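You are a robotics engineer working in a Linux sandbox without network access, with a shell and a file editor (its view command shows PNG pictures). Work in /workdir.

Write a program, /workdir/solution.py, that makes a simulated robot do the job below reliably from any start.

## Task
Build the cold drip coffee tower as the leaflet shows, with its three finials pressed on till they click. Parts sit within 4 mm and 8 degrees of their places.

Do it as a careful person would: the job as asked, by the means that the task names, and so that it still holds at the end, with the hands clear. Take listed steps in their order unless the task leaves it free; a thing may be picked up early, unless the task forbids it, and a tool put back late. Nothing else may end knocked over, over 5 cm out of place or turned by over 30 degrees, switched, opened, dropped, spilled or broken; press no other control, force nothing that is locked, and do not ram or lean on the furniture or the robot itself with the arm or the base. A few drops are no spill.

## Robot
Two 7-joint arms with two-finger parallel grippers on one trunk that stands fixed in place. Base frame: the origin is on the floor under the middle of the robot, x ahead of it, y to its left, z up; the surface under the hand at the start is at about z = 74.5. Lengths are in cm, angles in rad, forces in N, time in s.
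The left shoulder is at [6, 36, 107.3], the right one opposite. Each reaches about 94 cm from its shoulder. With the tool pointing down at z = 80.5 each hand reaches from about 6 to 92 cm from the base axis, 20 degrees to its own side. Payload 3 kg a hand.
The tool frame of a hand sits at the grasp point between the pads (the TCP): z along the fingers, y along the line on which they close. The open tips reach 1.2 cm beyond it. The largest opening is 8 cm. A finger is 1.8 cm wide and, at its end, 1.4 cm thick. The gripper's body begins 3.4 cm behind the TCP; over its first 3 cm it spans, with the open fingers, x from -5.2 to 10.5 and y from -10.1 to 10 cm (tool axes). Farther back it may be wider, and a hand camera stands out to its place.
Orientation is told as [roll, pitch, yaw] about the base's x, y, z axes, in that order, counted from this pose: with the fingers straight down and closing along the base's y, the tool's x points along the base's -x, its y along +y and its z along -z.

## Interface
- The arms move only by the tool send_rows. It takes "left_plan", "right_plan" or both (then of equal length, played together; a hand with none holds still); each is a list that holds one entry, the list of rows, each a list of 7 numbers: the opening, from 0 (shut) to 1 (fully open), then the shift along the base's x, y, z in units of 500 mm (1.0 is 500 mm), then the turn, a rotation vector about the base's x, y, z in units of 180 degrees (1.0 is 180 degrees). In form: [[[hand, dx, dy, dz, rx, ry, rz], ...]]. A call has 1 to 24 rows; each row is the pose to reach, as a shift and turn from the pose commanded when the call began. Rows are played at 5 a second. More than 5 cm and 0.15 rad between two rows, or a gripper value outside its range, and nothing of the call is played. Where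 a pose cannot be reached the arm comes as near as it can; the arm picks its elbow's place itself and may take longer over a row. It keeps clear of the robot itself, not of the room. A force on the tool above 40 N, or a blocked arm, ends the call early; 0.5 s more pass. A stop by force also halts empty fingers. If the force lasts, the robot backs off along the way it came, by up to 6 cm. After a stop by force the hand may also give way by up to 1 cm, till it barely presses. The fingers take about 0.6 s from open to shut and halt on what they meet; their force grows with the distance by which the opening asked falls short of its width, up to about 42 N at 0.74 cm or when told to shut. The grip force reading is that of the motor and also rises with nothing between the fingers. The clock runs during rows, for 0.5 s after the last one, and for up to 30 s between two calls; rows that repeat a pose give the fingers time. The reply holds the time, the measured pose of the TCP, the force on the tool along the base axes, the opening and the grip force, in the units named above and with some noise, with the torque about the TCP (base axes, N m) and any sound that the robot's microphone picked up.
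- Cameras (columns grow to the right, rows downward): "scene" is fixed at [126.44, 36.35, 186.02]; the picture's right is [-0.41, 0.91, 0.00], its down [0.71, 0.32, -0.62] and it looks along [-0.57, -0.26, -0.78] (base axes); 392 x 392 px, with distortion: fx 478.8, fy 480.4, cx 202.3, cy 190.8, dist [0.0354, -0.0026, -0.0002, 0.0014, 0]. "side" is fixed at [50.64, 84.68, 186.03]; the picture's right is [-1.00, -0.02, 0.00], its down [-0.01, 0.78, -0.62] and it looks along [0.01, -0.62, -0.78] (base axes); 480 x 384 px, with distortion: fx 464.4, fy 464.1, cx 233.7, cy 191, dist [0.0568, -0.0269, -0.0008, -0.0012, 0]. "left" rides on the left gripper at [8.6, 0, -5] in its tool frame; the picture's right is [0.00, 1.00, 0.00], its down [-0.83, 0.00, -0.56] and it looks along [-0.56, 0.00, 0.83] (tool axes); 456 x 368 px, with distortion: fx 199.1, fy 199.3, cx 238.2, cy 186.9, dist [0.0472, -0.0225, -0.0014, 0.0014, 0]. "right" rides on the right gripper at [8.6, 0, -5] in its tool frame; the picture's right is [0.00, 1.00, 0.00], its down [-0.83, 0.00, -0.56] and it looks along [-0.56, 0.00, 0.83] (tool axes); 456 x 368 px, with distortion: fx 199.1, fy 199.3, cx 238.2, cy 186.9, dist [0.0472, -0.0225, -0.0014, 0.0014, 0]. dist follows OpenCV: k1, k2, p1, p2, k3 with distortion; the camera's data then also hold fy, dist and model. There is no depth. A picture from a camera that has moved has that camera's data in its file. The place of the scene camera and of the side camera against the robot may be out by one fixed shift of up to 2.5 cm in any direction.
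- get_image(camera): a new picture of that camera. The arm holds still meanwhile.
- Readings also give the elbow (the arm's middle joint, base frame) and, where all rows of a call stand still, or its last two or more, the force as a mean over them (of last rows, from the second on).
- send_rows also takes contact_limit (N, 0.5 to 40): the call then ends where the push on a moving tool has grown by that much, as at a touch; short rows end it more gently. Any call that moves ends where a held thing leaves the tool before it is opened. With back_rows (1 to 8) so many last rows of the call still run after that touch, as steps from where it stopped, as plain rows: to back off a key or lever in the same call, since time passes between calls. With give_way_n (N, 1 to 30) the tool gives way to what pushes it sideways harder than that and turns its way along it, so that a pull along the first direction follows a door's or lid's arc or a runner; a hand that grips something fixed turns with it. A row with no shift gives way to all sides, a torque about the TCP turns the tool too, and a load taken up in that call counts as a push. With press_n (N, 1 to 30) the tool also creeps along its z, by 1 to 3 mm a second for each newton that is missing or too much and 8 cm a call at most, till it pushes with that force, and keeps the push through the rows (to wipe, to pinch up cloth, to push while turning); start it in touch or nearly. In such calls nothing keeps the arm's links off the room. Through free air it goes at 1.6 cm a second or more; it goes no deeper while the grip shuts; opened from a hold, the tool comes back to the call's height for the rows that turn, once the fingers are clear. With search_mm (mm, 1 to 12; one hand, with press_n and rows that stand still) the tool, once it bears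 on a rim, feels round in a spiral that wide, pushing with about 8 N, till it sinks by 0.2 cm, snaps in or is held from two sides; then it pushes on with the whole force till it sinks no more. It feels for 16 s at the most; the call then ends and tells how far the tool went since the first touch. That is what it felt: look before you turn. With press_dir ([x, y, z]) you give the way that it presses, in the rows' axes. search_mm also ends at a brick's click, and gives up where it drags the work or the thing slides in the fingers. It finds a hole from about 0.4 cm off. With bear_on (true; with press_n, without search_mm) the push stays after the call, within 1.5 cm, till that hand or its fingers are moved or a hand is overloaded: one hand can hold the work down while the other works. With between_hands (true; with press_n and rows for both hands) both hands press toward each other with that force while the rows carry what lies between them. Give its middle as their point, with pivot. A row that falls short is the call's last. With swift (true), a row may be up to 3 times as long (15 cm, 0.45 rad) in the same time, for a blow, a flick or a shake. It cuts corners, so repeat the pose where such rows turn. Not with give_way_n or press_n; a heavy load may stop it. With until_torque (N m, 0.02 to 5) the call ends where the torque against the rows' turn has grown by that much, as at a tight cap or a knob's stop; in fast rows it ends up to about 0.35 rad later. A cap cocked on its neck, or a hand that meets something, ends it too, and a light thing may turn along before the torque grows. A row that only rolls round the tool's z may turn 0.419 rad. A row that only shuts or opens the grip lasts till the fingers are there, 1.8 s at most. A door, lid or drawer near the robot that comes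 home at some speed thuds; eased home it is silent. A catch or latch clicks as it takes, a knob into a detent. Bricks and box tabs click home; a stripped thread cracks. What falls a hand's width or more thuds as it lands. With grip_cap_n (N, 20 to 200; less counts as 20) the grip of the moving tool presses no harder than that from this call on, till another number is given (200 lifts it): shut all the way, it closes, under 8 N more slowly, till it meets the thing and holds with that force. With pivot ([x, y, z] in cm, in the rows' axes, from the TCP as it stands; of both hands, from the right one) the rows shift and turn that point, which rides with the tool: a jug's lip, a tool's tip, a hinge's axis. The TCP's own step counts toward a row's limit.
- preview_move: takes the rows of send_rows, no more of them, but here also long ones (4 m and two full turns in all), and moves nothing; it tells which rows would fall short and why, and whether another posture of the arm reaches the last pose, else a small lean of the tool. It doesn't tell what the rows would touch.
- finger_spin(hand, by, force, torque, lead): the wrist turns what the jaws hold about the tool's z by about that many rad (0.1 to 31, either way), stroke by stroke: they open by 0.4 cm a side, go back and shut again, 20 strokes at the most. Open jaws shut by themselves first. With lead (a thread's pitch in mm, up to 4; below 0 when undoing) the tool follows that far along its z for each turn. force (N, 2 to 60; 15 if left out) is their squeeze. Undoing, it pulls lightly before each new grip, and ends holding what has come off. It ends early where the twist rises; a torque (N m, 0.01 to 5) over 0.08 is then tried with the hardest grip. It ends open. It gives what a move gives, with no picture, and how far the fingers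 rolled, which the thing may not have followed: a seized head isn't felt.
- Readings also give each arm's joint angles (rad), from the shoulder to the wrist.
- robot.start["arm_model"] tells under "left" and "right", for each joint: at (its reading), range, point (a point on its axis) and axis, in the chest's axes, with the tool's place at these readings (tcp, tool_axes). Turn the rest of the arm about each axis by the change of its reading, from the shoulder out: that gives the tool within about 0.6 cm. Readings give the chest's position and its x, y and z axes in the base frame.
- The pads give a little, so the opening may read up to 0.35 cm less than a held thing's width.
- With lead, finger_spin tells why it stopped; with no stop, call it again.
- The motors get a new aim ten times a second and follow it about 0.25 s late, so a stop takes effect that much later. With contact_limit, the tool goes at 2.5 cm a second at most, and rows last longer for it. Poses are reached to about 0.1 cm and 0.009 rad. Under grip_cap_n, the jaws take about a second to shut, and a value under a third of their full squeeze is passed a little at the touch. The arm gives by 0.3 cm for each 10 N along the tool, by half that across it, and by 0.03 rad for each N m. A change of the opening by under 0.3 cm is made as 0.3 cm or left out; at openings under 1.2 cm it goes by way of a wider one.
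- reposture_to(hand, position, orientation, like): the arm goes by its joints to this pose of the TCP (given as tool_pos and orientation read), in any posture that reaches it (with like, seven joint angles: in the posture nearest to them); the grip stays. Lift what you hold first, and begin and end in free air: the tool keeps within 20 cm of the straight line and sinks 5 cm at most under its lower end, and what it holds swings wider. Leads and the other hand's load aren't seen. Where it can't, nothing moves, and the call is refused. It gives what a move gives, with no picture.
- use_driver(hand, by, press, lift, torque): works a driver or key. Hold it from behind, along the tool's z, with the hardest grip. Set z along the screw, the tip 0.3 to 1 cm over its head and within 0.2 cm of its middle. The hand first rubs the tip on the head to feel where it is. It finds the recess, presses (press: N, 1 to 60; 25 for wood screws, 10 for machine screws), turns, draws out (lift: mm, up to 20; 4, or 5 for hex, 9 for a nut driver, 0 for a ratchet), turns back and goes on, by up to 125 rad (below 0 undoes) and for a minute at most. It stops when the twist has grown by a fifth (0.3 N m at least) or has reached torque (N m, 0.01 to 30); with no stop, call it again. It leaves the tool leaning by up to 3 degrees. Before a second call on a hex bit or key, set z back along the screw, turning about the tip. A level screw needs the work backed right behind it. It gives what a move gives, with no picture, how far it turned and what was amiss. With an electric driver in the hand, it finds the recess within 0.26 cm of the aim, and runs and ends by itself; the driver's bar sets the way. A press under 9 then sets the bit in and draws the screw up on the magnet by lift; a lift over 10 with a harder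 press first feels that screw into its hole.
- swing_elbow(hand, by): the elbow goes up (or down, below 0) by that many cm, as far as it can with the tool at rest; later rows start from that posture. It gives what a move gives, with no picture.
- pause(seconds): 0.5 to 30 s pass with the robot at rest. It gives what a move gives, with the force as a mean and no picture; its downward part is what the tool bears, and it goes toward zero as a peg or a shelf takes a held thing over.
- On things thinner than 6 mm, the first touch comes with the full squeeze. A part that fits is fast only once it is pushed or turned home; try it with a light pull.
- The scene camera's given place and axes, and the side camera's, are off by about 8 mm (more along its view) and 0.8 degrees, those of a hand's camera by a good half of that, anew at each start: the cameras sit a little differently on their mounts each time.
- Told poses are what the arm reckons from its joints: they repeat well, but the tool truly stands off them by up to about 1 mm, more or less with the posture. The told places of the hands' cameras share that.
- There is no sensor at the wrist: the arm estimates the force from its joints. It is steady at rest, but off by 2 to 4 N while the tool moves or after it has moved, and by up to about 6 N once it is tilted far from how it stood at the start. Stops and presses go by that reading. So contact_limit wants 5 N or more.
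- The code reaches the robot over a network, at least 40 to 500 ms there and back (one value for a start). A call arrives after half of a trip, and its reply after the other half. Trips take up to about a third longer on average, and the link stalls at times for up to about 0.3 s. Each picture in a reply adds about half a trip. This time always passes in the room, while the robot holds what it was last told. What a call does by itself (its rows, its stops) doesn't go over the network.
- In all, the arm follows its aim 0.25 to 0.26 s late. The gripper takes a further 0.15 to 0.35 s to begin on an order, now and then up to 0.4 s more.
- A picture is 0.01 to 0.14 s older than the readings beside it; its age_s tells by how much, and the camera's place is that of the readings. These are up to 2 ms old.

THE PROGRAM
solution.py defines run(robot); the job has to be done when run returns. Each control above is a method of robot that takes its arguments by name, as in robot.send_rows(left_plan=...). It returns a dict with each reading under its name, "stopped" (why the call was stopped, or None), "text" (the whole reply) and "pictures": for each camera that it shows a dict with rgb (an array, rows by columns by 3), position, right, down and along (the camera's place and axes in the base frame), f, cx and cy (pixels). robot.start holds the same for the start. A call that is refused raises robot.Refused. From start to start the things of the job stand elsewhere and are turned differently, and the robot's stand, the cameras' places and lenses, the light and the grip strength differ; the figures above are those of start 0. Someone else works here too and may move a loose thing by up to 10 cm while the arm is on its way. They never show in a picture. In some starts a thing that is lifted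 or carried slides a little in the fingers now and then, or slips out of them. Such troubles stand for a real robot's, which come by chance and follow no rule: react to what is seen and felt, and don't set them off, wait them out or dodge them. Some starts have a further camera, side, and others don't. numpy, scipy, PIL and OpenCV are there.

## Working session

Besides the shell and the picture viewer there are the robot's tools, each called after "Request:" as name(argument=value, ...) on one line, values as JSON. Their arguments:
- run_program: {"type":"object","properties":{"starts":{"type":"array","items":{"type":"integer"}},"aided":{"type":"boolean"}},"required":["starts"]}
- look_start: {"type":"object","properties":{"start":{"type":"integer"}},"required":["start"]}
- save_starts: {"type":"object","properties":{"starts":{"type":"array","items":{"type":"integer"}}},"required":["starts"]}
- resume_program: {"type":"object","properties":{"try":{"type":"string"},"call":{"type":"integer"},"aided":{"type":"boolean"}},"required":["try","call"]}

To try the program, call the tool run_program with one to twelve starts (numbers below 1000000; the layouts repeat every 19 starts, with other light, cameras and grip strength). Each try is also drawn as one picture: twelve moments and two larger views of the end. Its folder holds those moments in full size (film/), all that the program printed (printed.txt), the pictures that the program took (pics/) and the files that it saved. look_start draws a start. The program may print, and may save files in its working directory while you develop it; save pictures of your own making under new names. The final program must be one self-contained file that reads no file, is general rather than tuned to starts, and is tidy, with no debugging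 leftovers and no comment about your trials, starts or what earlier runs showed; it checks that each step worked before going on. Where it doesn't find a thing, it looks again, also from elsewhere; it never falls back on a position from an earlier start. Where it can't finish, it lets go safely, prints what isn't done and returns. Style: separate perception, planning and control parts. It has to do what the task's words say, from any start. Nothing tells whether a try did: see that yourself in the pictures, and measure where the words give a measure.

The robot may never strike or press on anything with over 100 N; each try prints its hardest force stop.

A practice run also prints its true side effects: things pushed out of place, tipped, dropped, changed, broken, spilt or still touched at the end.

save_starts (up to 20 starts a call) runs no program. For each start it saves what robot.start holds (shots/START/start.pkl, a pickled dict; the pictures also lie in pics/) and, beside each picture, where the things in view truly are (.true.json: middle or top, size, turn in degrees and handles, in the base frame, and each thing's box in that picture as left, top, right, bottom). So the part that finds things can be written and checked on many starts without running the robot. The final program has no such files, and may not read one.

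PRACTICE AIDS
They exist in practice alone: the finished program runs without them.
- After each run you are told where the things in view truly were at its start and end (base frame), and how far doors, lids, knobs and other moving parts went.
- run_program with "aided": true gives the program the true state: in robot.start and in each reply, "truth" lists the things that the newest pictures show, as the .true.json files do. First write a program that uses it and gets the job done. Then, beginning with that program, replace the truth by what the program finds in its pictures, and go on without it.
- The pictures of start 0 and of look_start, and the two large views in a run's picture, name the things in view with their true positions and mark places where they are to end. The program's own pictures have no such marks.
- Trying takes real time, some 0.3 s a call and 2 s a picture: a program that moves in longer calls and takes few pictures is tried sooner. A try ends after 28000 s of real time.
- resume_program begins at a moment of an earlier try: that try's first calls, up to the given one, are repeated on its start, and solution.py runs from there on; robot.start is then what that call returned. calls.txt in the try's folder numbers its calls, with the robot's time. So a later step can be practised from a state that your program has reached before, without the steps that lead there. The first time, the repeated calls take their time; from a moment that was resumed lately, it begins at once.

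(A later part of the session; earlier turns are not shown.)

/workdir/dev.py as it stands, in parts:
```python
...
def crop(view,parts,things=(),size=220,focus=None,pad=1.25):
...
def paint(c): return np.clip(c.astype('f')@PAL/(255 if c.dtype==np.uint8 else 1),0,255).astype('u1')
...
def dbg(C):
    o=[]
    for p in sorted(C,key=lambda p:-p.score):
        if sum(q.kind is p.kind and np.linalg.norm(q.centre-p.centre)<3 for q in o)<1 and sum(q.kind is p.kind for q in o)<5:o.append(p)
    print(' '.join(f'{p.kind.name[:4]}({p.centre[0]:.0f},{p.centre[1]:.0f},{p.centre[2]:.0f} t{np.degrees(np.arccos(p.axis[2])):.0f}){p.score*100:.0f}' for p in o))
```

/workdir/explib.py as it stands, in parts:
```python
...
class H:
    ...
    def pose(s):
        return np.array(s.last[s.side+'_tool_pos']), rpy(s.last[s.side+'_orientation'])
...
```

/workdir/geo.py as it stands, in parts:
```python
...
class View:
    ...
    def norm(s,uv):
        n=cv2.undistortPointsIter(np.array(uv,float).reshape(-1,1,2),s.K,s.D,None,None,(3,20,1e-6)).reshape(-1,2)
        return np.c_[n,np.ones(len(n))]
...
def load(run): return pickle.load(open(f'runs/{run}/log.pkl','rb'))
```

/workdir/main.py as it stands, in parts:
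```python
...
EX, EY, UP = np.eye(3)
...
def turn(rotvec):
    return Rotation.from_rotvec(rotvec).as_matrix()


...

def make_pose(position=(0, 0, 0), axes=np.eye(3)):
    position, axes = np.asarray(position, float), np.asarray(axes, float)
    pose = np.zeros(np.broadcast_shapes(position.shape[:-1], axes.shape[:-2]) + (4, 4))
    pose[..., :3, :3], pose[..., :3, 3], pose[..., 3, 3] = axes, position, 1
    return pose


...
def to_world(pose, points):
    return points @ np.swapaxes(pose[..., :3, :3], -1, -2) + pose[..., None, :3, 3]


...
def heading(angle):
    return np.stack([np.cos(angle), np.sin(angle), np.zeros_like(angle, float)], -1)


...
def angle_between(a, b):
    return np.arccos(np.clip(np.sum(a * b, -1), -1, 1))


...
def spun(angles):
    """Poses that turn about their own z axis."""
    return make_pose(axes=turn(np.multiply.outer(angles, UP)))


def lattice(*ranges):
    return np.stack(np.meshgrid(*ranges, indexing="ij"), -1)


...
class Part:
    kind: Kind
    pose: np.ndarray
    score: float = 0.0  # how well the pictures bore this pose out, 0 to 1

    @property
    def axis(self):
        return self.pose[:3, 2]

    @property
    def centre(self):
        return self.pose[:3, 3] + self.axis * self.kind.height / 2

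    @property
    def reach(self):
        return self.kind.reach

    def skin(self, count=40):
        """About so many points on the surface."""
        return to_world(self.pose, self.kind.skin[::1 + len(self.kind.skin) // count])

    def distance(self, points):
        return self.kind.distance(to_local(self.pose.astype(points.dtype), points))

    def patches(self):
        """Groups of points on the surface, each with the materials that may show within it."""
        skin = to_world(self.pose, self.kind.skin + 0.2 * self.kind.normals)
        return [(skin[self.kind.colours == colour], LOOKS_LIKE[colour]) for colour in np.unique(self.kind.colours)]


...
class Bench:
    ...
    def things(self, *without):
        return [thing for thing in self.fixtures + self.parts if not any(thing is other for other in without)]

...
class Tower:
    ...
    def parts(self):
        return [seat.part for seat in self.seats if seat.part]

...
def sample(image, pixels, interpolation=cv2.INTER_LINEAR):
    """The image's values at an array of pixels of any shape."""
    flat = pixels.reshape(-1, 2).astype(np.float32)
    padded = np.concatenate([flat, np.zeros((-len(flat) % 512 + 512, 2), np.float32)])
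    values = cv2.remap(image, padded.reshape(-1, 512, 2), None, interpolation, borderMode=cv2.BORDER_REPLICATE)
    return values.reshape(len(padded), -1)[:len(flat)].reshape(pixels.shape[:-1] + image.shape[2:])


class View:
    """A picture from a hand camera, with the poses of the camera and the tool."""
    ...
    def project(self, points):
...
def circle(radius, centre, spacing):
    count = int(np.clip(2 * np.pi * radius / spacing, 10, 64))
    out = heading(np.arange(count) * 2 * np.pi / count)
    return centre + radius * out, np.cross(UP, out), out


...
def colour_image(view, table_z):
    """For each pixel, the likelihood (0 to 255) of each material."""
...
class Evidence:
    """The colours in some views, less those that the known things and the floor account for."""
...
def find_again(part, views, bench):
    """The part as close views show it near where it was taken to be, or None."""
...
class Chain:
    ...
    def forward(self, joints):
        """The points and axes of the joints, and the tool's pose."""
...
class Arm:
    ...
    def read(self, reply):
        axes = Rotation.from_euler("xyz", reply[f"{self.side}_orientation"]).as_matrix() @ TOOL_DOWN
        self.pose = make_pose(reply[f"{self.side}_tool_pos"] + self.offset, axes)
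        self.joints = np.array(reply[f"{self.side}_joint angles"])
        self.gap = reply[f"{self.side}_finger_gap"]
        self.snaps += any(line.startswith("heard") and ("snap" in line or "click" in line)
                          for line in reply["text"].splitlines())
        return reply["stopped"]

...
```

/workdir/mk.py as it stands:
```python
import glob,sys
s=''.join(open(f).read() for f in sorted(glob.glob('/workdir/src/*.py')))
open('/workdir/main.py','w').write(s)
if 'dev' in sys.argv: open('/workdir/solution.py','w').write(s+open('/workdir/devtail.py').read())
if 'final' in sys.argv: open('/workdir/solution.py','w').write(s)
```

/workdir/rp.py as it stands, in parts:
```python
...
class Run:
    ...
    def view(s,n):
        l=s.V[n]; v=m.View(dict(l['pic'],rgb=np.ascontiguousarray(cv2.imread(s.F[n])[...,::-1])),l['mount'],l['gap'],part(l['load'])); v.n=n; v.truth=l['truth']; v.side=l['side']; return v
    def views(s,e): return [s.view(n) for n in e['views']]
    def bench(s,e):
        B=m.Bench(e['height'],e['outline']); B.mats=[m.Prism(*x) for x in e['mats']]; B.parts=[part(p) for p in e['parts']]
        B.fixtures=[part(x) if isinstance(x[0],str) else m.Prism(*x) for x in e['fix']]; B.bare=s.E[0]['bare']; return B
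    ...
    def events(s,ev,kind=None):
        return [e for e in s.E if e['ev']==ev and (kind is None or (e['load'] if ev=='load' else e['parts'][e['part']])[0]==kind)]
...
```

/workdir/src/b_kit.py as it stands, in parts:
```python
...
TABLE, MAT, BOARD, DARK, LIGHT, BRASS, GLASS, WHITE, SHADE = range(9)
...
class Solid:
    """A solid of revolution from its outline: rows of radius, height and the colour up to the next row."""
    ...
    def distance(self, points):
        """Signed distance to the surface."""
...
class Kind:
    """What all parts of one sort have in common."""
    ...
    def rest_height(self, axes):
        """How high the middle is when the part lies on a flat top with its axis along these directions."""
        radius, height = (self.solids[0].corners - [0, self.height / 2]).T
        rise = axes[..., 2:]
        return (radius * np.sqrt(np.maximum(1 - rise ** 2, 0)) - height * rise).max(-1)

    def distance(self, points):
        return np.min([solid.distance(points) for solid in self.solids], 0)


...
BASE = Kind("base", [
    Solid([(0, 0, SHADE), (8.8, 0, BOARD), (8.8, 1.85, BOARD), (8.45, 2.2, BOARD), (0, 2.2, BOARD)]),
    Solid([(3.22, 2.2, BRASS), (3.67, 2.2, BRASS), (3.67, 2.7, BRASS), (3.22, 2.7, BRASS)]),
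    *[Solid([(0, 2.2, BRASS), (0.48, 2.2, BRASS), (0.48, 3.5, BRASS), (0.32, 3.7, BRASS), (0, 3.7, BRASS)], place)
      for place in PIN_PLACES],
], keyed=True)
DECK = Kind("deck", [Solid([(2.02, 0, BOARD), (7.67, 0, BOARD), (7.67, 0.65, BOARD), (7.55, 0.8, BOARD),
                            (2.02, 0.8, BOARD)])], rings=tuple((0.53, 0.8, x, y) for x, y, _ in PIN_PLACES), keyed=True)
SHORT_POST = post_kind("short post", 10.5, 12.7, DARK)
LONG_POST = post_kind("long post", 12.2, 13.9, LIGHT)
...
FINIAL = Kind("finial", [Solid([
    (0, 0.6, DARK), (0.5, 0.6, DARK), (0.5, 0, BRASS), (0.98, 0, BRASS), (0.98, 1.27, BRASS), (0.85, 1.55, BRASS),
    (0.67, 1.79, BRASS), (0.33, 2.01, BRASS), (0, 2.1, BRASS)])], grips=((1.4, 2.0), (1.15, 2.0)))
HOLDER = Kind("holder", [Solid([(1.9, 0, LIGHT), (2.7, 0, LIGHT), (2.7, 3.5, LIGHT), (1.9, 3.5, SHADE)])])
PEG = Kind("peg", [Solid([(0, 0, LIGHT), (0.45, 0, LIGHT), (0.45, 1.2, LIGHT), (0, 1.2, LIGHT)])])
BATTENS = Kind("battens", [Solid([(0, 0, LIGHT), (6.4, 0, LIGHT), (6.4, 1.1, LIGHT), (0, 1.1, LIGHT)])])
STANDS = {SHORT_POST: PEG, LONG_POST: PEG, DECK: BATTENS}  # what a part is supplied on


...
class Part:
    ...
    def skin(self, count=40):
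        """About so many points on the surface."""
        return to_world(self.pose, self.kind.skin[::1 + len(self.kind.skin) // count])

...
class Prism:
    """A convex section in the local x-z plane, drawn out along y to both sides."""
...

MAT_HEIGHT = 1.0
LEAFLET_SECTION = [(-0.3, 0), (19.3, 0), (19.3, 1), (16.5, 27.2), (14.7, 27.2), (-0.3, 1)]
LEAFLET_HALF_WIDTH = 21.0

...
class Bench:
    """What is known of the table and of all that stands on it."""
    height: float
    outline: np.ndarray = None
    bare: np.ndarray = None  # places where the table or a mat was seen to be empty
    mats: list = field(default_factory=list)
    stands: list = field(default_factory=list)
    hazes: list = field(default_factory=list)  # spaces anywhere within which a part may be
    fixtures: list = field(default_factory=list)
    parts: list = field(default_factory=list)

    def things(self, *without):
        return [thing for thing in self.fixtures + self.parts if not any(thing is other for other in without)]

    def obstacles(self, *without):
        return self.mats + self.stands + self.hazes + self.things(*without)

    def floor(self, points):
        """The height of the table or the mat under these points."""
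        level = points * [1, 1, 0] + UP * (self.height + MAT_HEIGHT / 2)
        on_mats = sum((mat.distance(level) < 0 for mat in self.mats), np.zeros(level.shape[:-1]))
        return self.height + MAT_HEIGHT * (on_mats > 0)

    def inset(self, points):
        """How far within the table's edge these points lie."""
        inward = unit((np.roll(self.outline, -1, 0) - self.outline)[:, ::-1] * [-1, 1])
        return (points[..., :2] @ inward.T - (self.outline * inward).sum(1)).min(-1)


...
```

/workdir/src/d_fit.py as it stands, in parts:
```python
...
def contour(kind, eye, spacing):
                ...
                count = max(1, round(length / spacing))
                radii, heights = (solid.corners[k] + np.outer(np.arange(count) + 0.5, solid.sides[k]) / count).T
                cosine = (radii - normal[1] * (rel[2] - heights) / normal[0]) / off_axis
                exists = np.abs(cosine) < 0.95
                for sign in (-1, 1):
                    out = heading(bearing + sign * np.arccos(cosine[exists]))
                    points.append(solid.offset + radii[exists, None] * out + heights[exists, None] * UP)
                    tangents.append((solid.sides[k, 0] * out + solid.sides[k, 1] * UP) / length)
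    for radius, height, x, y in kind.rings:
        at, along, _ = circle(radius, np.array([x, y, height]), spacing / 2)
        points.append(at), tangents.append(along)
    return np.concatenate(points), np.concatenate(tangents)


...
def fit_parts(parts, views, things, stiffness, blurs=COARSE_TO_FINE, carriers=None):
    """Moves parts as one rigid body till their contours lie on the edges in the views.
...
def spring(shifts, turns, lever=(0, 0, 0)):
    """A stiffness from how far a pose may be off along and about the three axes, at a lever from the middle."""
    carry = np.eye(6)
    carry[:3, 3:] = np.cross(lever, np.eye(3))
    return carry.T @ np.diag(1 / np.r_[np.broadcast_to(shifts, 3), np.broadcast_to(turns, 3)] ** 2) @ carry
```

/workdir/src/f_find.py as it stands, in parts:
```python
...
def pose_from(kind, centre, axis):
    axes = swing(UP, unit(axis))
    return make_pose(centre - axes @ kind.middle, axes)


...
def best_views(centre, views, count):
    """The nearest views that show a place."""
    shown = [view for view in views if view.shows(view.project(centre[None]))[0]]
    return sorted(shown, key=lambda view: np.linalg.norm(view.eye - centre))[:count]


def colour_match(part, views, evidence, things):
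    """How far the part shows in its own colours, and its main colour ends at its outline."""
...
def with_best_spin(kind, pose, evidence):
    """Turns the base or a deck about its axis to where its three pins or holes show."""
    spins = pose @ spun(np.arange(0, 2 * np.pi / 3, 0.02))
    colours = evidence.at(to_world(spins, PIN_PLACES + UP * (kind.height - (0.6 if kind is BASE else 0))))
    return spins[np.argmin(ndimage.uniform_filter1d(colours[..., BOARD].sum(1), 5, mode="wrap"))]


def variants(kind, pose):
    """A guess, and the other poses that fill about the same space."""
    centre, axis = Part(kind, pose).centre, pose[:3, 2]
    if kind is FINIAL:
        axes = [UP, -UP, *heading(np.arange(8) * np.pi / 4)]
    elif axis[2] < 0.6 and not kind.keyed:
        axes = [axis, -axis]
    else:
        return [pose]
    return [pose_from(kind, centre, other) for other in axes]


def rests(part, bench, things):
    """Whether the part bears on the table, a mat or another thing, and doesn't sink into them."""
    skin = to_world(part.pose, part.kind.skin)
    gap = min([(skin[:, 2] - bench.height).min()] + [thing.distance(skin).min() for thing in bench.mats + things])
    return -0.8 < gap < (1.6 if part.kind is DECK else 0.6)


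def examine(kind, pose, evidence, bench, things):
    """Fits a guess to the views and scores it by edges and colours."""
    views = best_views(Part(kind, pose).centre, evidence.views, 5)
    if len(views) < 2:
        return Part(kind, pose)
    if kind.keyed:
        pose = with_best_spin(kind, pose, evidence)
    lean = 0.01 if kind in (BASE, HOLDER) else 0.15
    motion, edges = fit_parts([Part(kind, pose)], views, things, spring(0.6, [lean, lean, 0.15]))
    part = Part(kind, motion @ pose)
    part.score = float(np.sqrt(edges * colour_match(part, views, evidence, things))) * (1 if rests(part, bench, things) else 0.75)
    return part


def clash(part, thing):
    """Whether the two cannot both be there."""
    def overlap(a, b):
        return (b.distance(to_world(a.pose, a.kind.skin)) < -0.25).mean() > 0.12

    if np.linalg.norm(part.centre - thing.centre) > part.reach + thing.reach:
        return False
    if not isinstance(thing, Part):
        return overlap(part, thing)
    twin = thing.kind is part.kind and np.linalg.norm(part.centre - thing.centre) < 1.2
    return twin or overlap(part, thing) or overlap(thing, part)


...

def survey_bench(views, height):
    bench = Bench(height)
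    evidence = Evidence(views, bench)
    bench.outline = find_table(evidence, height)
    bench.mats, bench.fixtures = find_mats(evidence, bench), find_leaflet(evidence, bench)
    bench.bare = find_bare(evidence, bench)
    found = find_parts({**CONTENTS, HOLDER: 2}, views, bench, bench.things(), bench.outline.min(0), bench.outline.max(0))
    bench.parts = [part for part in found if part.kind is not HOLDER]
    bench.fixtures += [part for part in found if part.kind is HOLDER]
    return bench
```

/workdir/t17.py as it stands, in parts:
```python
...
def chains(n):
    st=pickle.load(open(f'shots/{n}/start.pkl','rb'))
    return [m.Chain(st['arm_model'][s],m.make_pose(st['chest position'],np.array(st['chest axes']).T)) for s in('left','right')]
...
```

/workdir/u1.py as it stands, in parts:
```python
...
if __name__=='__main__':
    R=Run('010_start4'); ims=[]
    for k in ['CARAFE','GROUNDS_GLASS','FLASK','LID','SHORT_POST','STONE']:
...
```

View /workdir/runs/011_start3/film/11_908s.png

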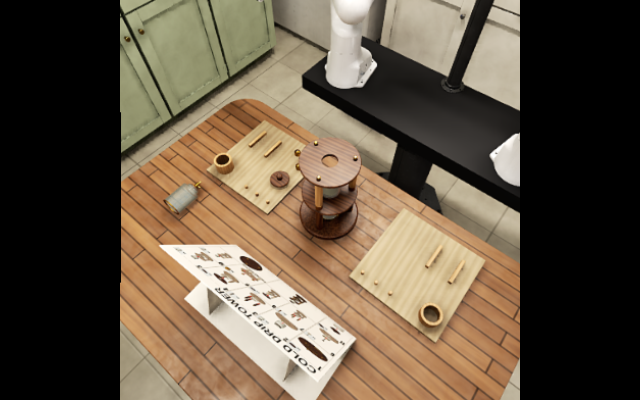

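```bash
cd /workdir && cat > t20.py <<'E'
from t17 import *
import glob
out=[]
for n in range(19):
  st=pickle.load(open(f'shots/{n}/start.pkl','rb'));C=chains(n)
  for cam in('scene','side'):
    if cam not in st['pictures']: continue
    v=m.View(st['pictures'][cam])
    for s,c in zip(('left','right'),C):
        pts,ax,tool=c.forward(np.array([st[s+'_joint angles']]))
        w=pts[0,4]; u=v.project(w[None])[0]; d=(w-v.eye)@v.pose[:3,2]; r=26*v.focal[0]/d
        mg=min(u.min(),(v.size-u).min())/r
        sc=190/r; A=np.array([[sc,0,190-sc*u[0]],[0,sc,190-sc*u[1]]])
        im=cv2.warpAffine(np.ascontiguousarray(v.rgb[...,::-1]),A,(380,380),flags=cv2.INTER_CUBIC)
        P=lambda p:tuple((A@[*v.project(p[None])[0],1]).astype(int))
        cv2.line(im,P(w),P(w+10*ax[0,5]),(0,0,255),2); cv2.line(im,P(w),P(w-13*ax[0,5]),(255,0,0),2); cv2.line(im,P(w),P(pts[0,3]),(0,200,0),1)
        cv2.putText(im,f'{n} {cam} {s}',(5,375),0,.6,(0,0,255),2)
        out.append((s,mg,im))
L=[x[2] for x in sorted([o for o in out if o[0]=='left'],key=lambda o:-o[1])[:4]];R=[x[2] for x in sorted([o for o in out if o[0]=='right'],key=lambda o:-o[1])[:4]]
cv2.imwrite('v/a.png',np.vstack([np.hstack(L),np.hstack(R)]))
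E
python t20.py
```

```text
(no output)
```

View /workdir/v/a.png

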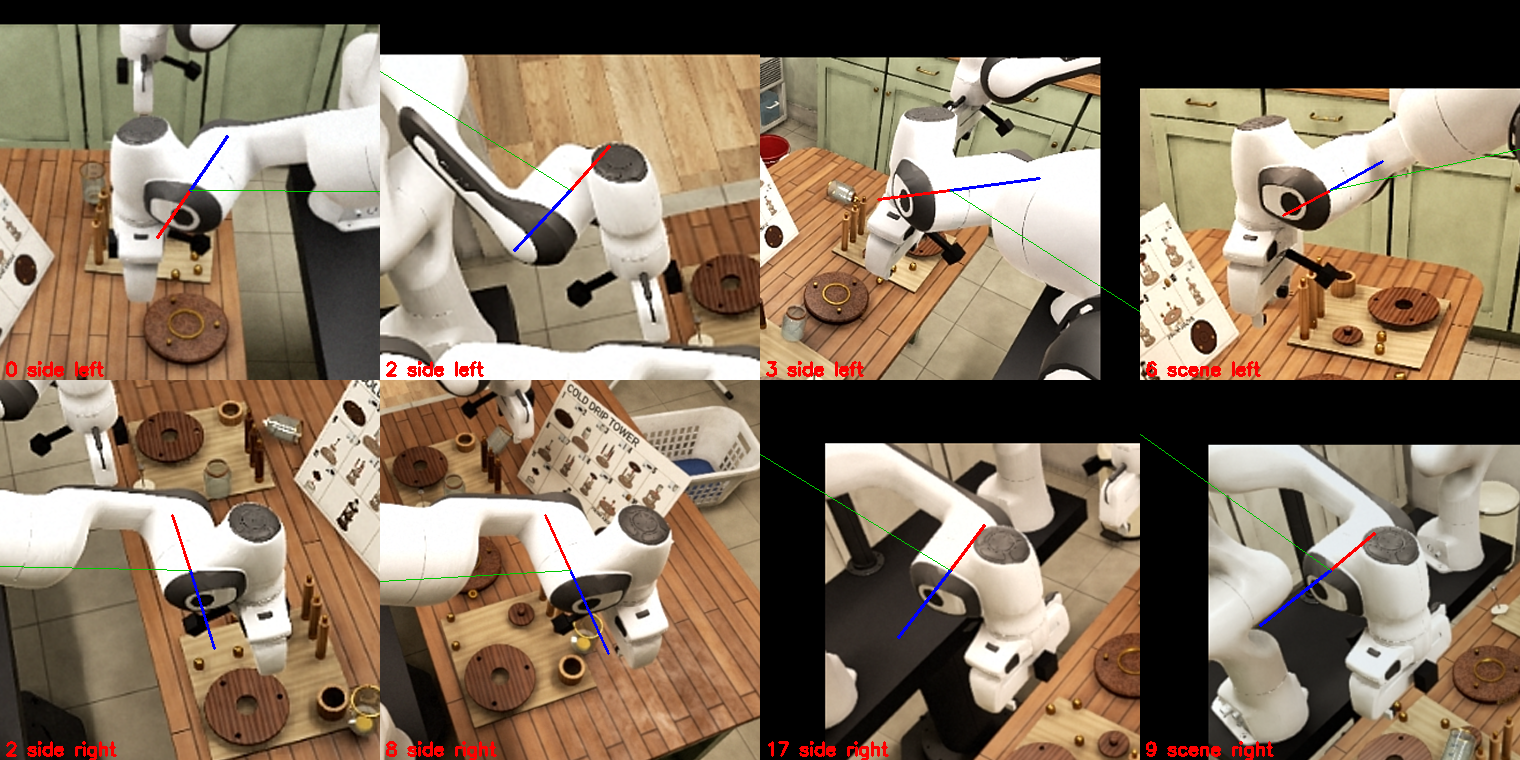

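```bash
cd /workdir && cat > t21.py <<'E'
from rp import *
ims=[]
for d in('011_start9','011_start3','010_start4'):
    R=Run(d); B=R.bench(R.E[0])
    for deck in [p for p in B.parts if p.kind is m.DECK]:
        mat=min(B.mats,key=lambda x:np.linalg.norm(x.centre-deck.centre))
        print(d,deck.centre,np.degrees(np.arctan2(deck.pose[1,0],deck.pose[0,0])),np.degrees(np.arctan2(mat.pose[1,0],mat.pose[0,0])),mat.section[1,0],mat.half_width)
        best=[]
        for l in R.V[100:]:
            if l['load']: continue
            e=np.array(l['pic']['position']); r=deck.centre-e; c=r@l['pic']['along']/np.linalg.norm(r)
            if c>.72 and r@l['pic']['down']<2: best.append((np.linalg.norm(r)/c,l['n']))
        if not best: continue
        v=R.view(min(best)[1])
        yaw=(np.arctan2(mat.pose[1,0],mat.pose[0,0])+np.pi/4)%(np.pi/2)-np.pi/4
        P=m.make_pose([*deck.centre[:2],76.5],m.turn(m.UP*yaw))
        g=m.to_world(P,m.lattice(np.arange(-9,9,.04),np.arange(-9,9,.04),[0.])[:,:,0].reshape(-1,3)).reshape(450,450,3)
        im=np.ascontiguousarray(m.sample(v.rgb,v.project(g),cv2.INTER_CUBIC)[...,::-1])
        for k in range(0,450,25):
            for j in range(0,450,25): cv2.circle(im,(k,j),1 if (k,j)!=(225,225) else 3,(255,0,0),-1)
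        cv2.putText(im,str((v.eye-deck.centre).round(0)),(5,440),0,.6,(0,0,255),2); ims.append(im)
cv2.imwrite('v/a.png',np.hstack(ims[:3]))
E
python t21.py
```

```text
011_start9 [ 37.47 -32.02  76.97] 116.14166086571991 86.09333723192559 13.653496 14.09044952024552
011_start9 [39.04 34.93 77.16] 116.55422414982833 86.6663055619898 13.729667 14.14399260995692
011_start3 [51.51 34.42 77.15] 0.03156106635365499 0.0003565393404556876 14.054154 13.676798359632226
011_start3 [ 51.98 -34.37  77.01] 1.4989625552651702 1.557427204076727 14.063966 13.680828484679907
010_start4 [ 55.94 -29.96  77.03] 121.17679958161047 1.2206437764976592 13.933786 13.564819328913295
010_start4 [54.58 39.28 77.09] 1.4048718018473527 1.201615441196518 14.079461 13.679936902801652
```

View /workdir/v/a.png

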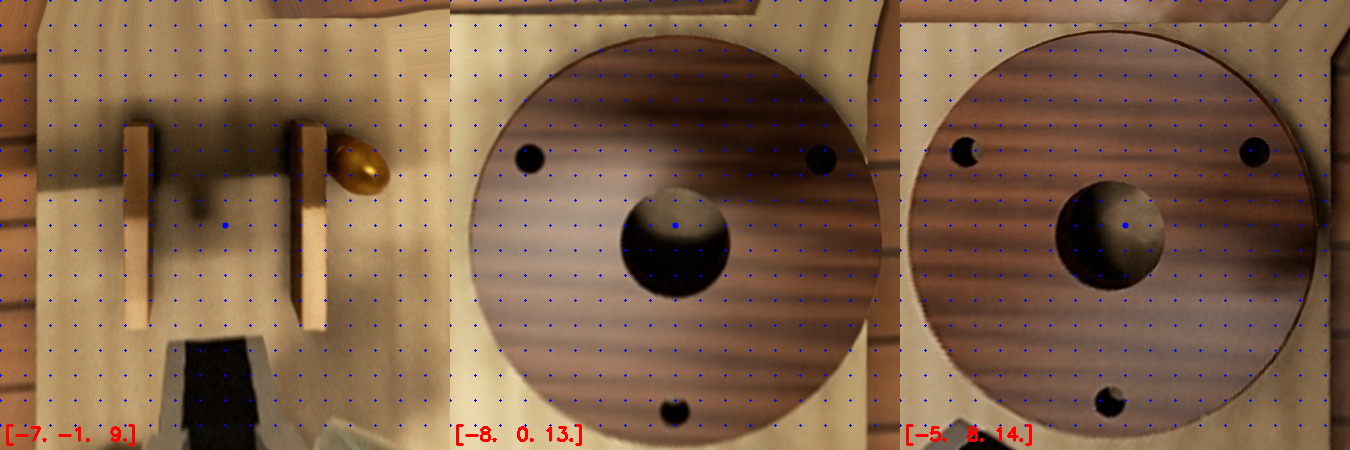

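```bash
cd /workdir && cat > t22.py <<'E'
from rp import *
rows=[]
for d,firsts in(('011_start8',(24,27)),('011_start3',(24,149,152)),('011_start5',(30,))):
    R=Run(d)
    for e in R.events('inspect','FINIAL'):
        if e['views'][0] in firsts:
            B=R.bench(e);V=R.views(e);p=m.find_again(B.parts[e['part']],V,B)
            rows+= [crop(v,[p],B.things(B.parts[e['part']]),240,pad=1.9) for v in V]
cv2.imwrite('v/a.png',np.vstack([np.hstack(rows[i:i+6]) for i in range(0,len(rows),6)]))
E
OMP_NUM_THREADS=1 python t22.py
```

```text
(no output)
```

View /workdir/v/a.png

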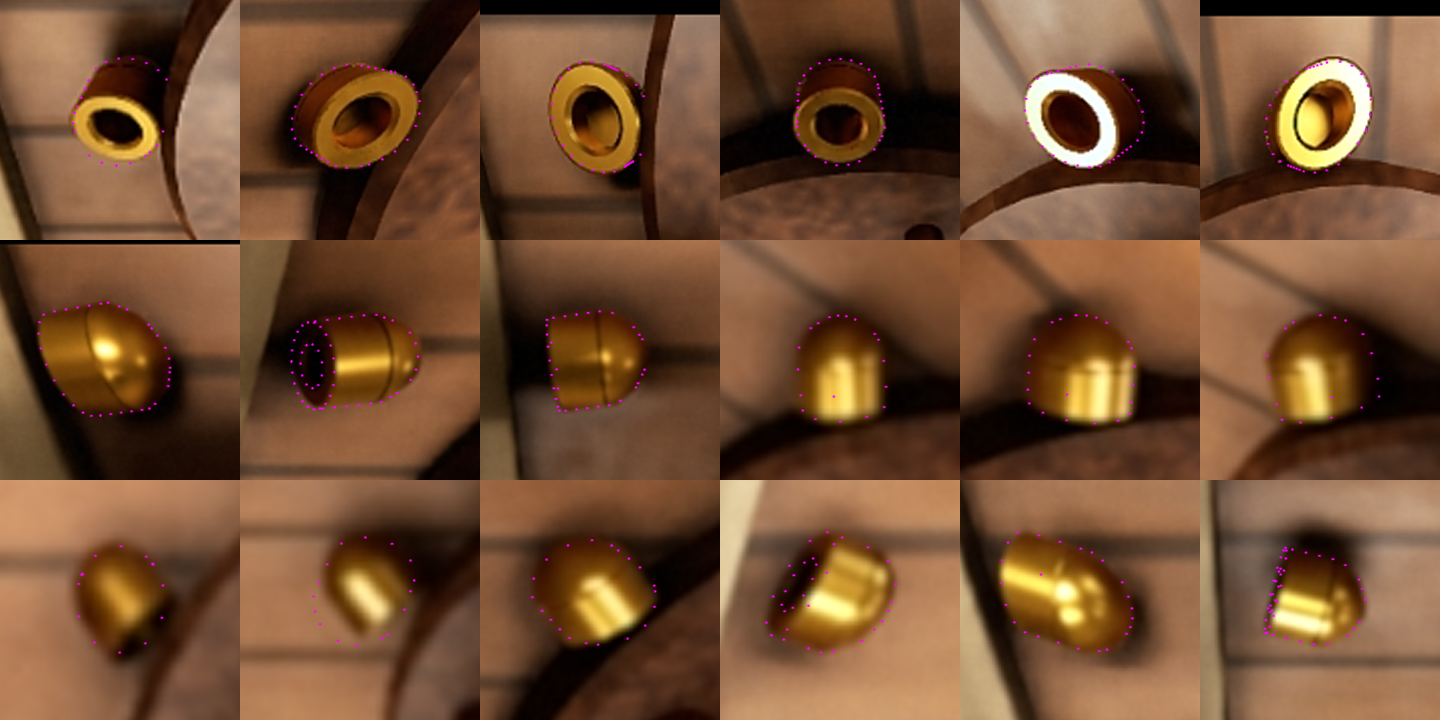

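```bash
cd /workdir && grep -n "^72[0-4]s" runs/011_start8/dev.txt | head -8 | cut -c1-420; grep -h "preview_move" runs/011_start*/dev.txt runs/010*/dev.txt | sed 's/^[^ ]* [^ ]* [^ ]* *//; s/[0-9.]\+/N/g' | sort | uniq -c | sort -rn | head -12 | cut -c1-300; grep -E "^(54[0-9]) " runs/011_start8/calls.txt | cut -c1-300 | head; ls runs/011_start8/film
```

```text
180:724s c545 p162 inspect finial 3 [ 35.39 -18.32  76.64] err[ 0.09 -0.02  0.14] t0.0/0 s0.79 moved 7.2
181:724s c546 p162     preview_move  ['left hand would fall short: row 3, 4, 5 (row 3: the arm would meet the other arm; short by 1.2 cm and 0.0 rad; another posture of the arm reaches the last pose)'] None None None
182:724s c547 p162     preview_move  ['left hand would fall short: row 3, 4, 5, 6, 7, 8 (row 3: the arm would meet the other arm; short by 0.9 cm and 0.0 rad; another posture of the arm reaches the last pose)'] None None None
183:724s c548 p162     preview_move  ['left hand would fall short: row 3, 4, 5, 6, 7, 8 (row 3: the arm would meet the other arm; short by 0.9 cm and 0.0 rad; another posture of the arm reaches the last pose)'] None None None
184:724s c549 p162     preview_move  ['left hand would fall short: row 3, 4, 5, 6, 7, 8, 9, 10, 11 (row 3: the arm would meet the other arm; short by 1.6 cm and 0.0 rad; another posture of the arm reaches the last pose)'] None None None
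185:724s c549 p162 NOWAY left [ 24.67 -25.87  83.01] [ 32.  52. 112.] [ 0.  0. -1.] [ 1.05  0.64  0.25  1.83 -0.23  0.7  -0.21]
186:724s c550 p162     preview_move  ['left hand would fall short: row 4, 5, 6, 7, 8, 9, 10, 11 (row 4: the arm would meet the other arm; short by 2.9 cm and 0.0 rad; another posture of the arm reaches the last pose)'] None None None
187:724s c551 p162     preview_move  ['left hand would fall short: row 3, 4, 5, 6, 7, 8, 9, 10, 11 (row 3: the arm would meet the other arm; short by 1.2 cm and 0.0 rad; another posture of the arm reaches the last pose)'] None None None
     85 preview_move  ['left hand would fall short: row N, N, N, N, N, N, N, N, N (row N: the arm would meet the other arm; short by N cm and N rad; another posture of the arm reaches the last pose)'] None None None
     68 preview_move  ['left hand would fall short: row N, N, N, N, N, N, N, N, N, N, N (row N: the arm would meet the other arm; short by N cm and N rad; another posture of the arm reaches the last pose)'] None None None
     51 preview_move  ['left hand would fall short: row N, N, N, N, N, N, N, N, N, N (row N: the arm would meet the other arm; short by N cm and N rad; another posture of the arm reaches the last pose)'] None None None
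     34 preview_move  ['left hand would fall short: row N, N, N, N, N, N (row N: the arm would meet the other arm; short by N cm and N rad; another posture of the arm reaches the last pose)'] None None None
     17 preview_move  ['left hand would fall short: row N, N, N, N, N, N, N, N (row N: the arm would meet the other arm; short by N cm and N rad; another posture of the arm reaches the last pose)'] None None None
     17 preview_move  ['left hand would fall short: row N, N, N (row N: the arm would meet the other arm; short by N cm and N rad; another posture of the arm reaches the last pose)'] None None None
     10 preview_move  ['right hand would fall short: row N, N, N, N, N, N, N (row N: joint N, N at its end (N is at the shoulder); short by N cm and N rad; another posture of the arm reaches the last pose)'] None None None
      9 preview_move  ['right hand would fall short: row N, N, N, N, N, N, N, N (row N: joint N, N at its end (N is at the shoulder); short by N cm and N rad; another posture of the arm reaches the last pose)'] None None None
      6 preview_move  ['right hand would fall short: row N, N, N, N, N, N, N, N, N (row N: joint N, N at its end (N is at the shoulder); short by N cm and N rad; another posture of the arm reaches the last pose)'] None None None
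      2 preview_move  ['right hand would fall short: row N, N, N, N, N, N (row N: joint N, N at its end (N is at the shoulder); short by N cm and N rad; another posture of the arm reaches the last pose)'] None None None
      2 preview_move  ['right hand would fall short: row N, N (row N: the arm is stretched; short by N cm and N rad; no clear posture reaches the last pose from here; it does with the tool turned by [N, -N, N] rad about the base axes)'] None None None
      1 preview_move  ['right hand would fall short: row N, N, N, N, N, N, N, N (row N: joint N at its end (N is at the shoulder); short by N cm and N rad; another posture of the arm reaches the last pose)'] None None None
540 718.7 s preview_move
541 720.7 s send_rows
542 720.9 s get_image
543 721.3 s preview_move
544 723.5 s send_rows
545 723.7 s get_image
546 725.9 s preview_move
547 726.1 s preview_move
548 726.3 s preview_move
549 726.5 s preview_move
00_0s.png
01_25s.png
02_70s.png
03_108s.png
04_142s.png
05_198s.png
06_248s.png
07_345s.png
08_430s.png
09_534s.png
10_735s.png
11_790s.png
```

```bash
cd /workdir
python - <<'E'
s=open('src/b_kit.py').read()
s=s.replace('''    (0.67, 1.79, BRASS), (0.33, 2.01, BRASS), (0, 2.1, BRASS)])], grips=((1.4, 2.0), (1.15, 2.0)))''','''    (0.67, 1.79, BRASS), (0.33, 2.01, BRASS), (0, 2.1, BRASS)])], rings=((0.98, 1.15, 0, 0),),
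    grips=((1.4, 2.0), (1.15, 2.0)))''')
s=s.replace('''BATTENS = Kind("battens", [Solid([(0, 0, LIGHT), (6.4, 0, LIGHT), (6.4, 1.1, LIGHT), (0, 1.1, LIGHT)])])
STANDS = {SHORT_POST: PEG, LONG_POST: PEG, DECK: BATTENS}  # what a part is supplied on
''','')
s=s.replace('''MAT_HEIGHT = 1.0
''','''MAT_HEIGHT = 1.0
BATTEN_SECTION, BATTEN_PLACES = [(-4.1, 0), (4.1, 0), (4.1, 1.2), (-4.1, 1.2)], (-3.5 * EY, 3.5 * EY)
''')
s=s.replace("    stands: list = field(default_factory=list)\n","    stands: list = field(default_factory=list)  # the pegs and battens on which posts and decks come\n")
open('src/b_kit.py','w').write(s)

s=open('src/f_find.py').read()
a=s.index('def variants(');b=s.index('def clash(')
s=s[:a]+'''def variants(kind, pose):
    """A guess, and the other poses that fill about the same space."""
    centre, axis = Part(kind, pose).centre, pose[:3, 2]
    if kind is FINIAL:
        axes = [np.cos(tilt) * UP + np.sin(tilt) * heading(2 * np.pi * k / count)
                for tilt, count in ((0, 1), (np.pi / 2, 8), (2.1, 7), (2.7, 5)) for k in range(count)]
    elif axis[2] < 0.6 and not kind.keyed:
        axes = [axis, -axis]
    else:
        return [pose]
    return [pose_from(kind, centre, other) for other in axes]


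def misfit(part, bench, things):
    """How far the part hovers over what could bear it, or reaches into that."""
    drops = np.arange(0, 2.1, 0.1)
    points = (part.skin(200) - np.multiply.outer(drops, UP)[:, None]).astype(np.float32)
    near = [thing for thing in bench.mats + bench.stands + things
            if np.linalg.norm(thing.centre - part.centre) < thing.reach + part.reach + 2]
    gaps = np.array([part.centre[2] - part.kind.rest_height(part.axis) - bench.height - drops]
                    + [thing.distance(points).min(1) for thing in near])
    bears = (gaps < np.minimum(gaps[:, :1], 0) - 0.1).any(0)
    return max(drops[np.argmax(np.r_[bears[:-1], True])] - 0.15, -gaps[:, 0].min())


def examine(kind, pose, evidence, bench, things):
    """Fits a guess to the views and scores it by edges, colours and how it rests."""
    views = best_views(Part(kind, pose).centre, evidence.views, 5)
    if len(views) < 2:
        return Part(kind, pose)
    if kind.keyed:
        pose = with_best_spin(kind, pose, evidence)
    lean = 0.01 if kind in (BASE, HOLDER) else 0.15
    motion, edges = fit_parts([Part(kind, pose)], views, things, spring(0.6, [lean, lean, 0.15]))
    part = Part(kind, motion @ pose)
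    tolerance = {FINIAL: 0.45, DECK: 2.0}.get(kind, 0.9)
    rests = 0.7 + 0.3 * np.exp(-(misfit(part, bench, things) / tolerance) ** 4)
    part.score = float(np.sqrt(edges * colour_match(part, views, evidence, things)) * rests)
    part.dbg=(edges,part.score**2/rests**2/max(edges,1e-6),rests)
    return part


'''+s[b:]
s=s.replace('''def survey_bench(views, height):''','''def stands_under(part, bench):
    """The peg of a post that stands on a mat, or the battens under a deck there."""
    floor = bench.floor(part.centre)
    foot = np.r_[part.centre[:2], floor]
    if floor == bench.height or part.axis[2] < 0.98:
        return []
    if part.kind is DECK:
        axes = max((part.pose @ spun(np.arange(3) * 2 * np.pi / 3))[:, :3, :3], key=lambda axes: abs(axes[0, 0]))
        return [Prism(make_pose(foot + axes @ place, axes), BATTEN_SECTION, 0.6) for place in BATTEN_PLACES]
    return [Part(PEG, make_pose(foot))] if part.kind in (SHORT_POST, LONG_POST) else []


def survey_bench(views, height):''')
s=s.replace('''    bench.fixtures += [part for part in found if part.kind is HOLDER]
''','''    bench.fixtures += [part for part in found if part.kind is HOLDER]
    bench.stands = [stand for part in bench.parts for stand in stands_under(part, bench)]
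''')
open('src/f_find.py','w').write(s)
s=open('src/d_fit.py').read()
print(s[s.index('    for radius, height, x, y in kind.rings'):][:300])
E
python mk.py; cat > t23.py <<'E'
from rp import *
import sys,time
for d in sys.argv[1:]:
    R=Run(d);last=None
    for e in R.events('inspect','FINIAL'):
        B=R.bench(e);V=R.views(e);p=B.parts[e['part']];th=B.things(p);ev=m.Evidence(V,B,th);t0=time.time()
        p0=m.find_again(p,V,B)
        if last is not None and np.linalg.norm(last-p0.centre)<.3 and e['views'][0]>160: continue
        last=p0.centre
        C=sorted([m.examine(m.FINIAL,q,ev,B,th) for q in m.variants(m.FINIAL,p0.pose)],key=lambda c:-c.score)
        T=[t for t in V[-1].truth if t['name']=='finial' and np.linalg.norm(p0.centre-t['centre'])<2]
        o=[]
        for c in C:
            if all(m.angle_between(c.axis,x.axis)>.5 for x in o): o.append(c)
        print(d[4:],e['views'][0],'true',T[0]['tilt'] if T else '?',' | '.join('t%.0f z%.1f s%.2f e%.2f c%.2f r%.2f'%(np.degrees(np.arccos(c.axis[2])),c.centre[2],c.score,*c.dbg) for c in o[:3]),'%.1fs'%(time.time()-t0))
E
export OMP_NUM_THREADS=1; python t23.py 011_start8 011_start3 011_start5 > o1.txt 2>&1 & python t23.py 011_start9 010_start4 010_start12 > o2.txt 2>&1; wait; cat o1.txt o2.txt
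```

```text
    for radius, height, x, y in kind.rings:
        at, along, _ = circle(radius, np.array([x, y, height]), spacing / 2)
        points.append(at), tangents.append(along)
    return np.concatenate(points), np.concatenate(tangents)


def visible_contour(parts, carrier, view, things):
    """The stret
start8 21 true 0 t1 z76.6 s0.74 e0.66 c0.82 r1.00 | t81 z76.5 s0.47 e0.33 c0.67 r1.00 | t90 z76.6 s0.45 e0.31 c0.66 r1.00 1.5s
start8 24 true ? t166 z75.7 s0.45 e0.48 c0.44 r0.97 | t6 z75.9 s0.44 e0.44 c0.46 r0.97 | t72 z75.7 s0.42 e0.38 c0.48 r1.00 3.0s
Traceback (most recent call last):
  File "/workdir/t23.py", line 8, in <module>
    if last is not None and np.linalg.norm(last-p0.centre)<.3 and e['views'][0]>160: continue
                                                ^^^^^^^^^
AttributeError: 'NoneType' object has no attribute 'centre'
start9 21 true 0 t3 z76.5 s0.78 e0.74 c0.82 r1.00 | t85 z76.4 s0.51 e0.38 c0.70 r0.99 | t85 z76.4 s0.51 e0.41 c0.65 r0.99 1.3s
start9 151 true 0 t3 z76.6 s0.74 e0.70 c0.77 r1.00 | t83 z76.5 s0.52 e0.42 c0.63 r1.00 | t84 z76.5 s0.50 e0.42 c0.59 r1.00 1.3s
start9 163 true ? t2 z76.6 s0.72 e0.72 c0.72 r1.00 | t84 z76.6 s0.50 e0.39 c0.64 r1.00 | t83 z76.6 s0.49 e0.36 c0.68 r1.00 1.5s
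start9 167 true ? t2 z76.7 s0.68 e0.68 c0.69 r1.00 | t75 z76.4 s0.50 e0.40 c0.63 r0.99 | t83 z76.4 s0.48 e0.37 c0.65 r1.00 3.3s
start4 187 true ? t87 z75.4 s0.60 e0.64 c0.57 r1.00 | t7 z75.4 s0.48 e0.44 c0.55 r0.96 | t93 z75.4 s0.45 e0.41 c0.49 r1.00 1.4s
start4 210 true 0 t2 z76.5 s0.74 e0.70 c0.79 r1.00 | t86 z76.4 s0.50 e0.38 c0.67 r1.00 | t88 z76.5 s0.49 e0.39 c0.61 r1.00 1.3s
start4 223 true 0 t3 z76.6 s0.75 e0.69 c0.80 r1.00 | t81 z76.6 s0.53 e0.38 c0.73 r1.00 | t83 z76.5 s0.51 e0.38 c0.69 r1.00 1.4s
start12 21 true ? t1 z76.5 s0.61 e0.56 c0.66 r1.00 | t92 z76.5 s0.46 e0.30 c0.70 r1.00 | t116 z76.4 s0.43 e0.33 c0.56 r1.00 1.4s
start12 148 true 88 t4 z75.7 s0.54 e0.48 c0.61 r1.00 | t88 z75.6 s0.53 e0.52 c0.53 r1.00 | t77 z75.6 s0.47 e0.43 c0.52 r1.00 3.1s
start12 161 true 0 t1 z76.5 s0.67 e0.56 c0.79 r1.00 | t96 z76.5 s0.44 e0.31 c0.62 r1.00 | t87 z76.4 s0.44 e0.29 c0.64 r1.00 1.5s
start12 174 true ? t1 z76.5 s0.63 e0.59 c0.66 r1.00 | t90 z76.5 s0.48 e0.36 c0.65 r1.00 | t92 z76.6 s0.43 e0.32 c0.58 r1.00 1.6s
```

```bash
cd /workdir && cat > t22.py <<'E'
from rp import *
rows=[]
for d,firsts in(('011_start8',(24,27)),('010_start12',(148,)),('011_start3',(152,))):
    R=Run(d)
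    for e in R.events('inspect','FINIAL'):
        if e['views'][0] in firsts:
            B=R.bench(e);V=R.views(e);p=B.parts[e['part']];th=B.things(p);ev=m.Evidence(V,B,th)
            C=sorted([m.examine(m.FINIAL,q,ev,B,th) for q in m.variants(m.FINIAL,p.pose)],key=lambda c:-c.score)
            c=max([c for c in C if c.axis[2]<(-.7 if d[-1]=='8' else .5)],key=lambda c:c.dbg[0])
            print(d,c.centre,c.axis,c.score,np.array(c.dbg),[round(np.linalg.norm(v.eye-c.centre)) for v in V])
            rows+= [crop(v,[c],th,260,pad=1.5) for v in V]
            for v in V:
                keep=v.rgb; v.rgb=paint(m.colour_image(v,B.height))[...,::-1]; rows.append(crop(v,[],th,260,focus=c,pad=1.5)); v.rgb=keep
cv2.imwrite('v/a.png',np.vstack([np.hstack(rows[i:i+6]) for i in range(0,len(rows),6)]))
E
OMP_NUM_THREADS=1 python t22.py
```

```text
011_start8 [36.17 -6.61 76.16] [ 0.1  -0.4  -0.91] 0.4083245472483536 [0.41 0.41 1.  ] [14, 12, 11]
011_start8 [36.09 -6.43 76.46] [-0.32  0.17 -0.93] 0.23780893180833157 [0.42 0.27 0.7 ] [11, 11, 11]
010_start12 [ 30.78 -23.64  75.56] [-0.97 -0.22  0.05] 0.5433373422523371 [0.53 0.56 1.  ] [12, 11, 12]
011_start3 [53.47 -9.9  75.42] [-0.68 -0.64 -0.36] 0.5335840151631244 [0.56 0.51 1.  ] [37, 31, 22]
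```

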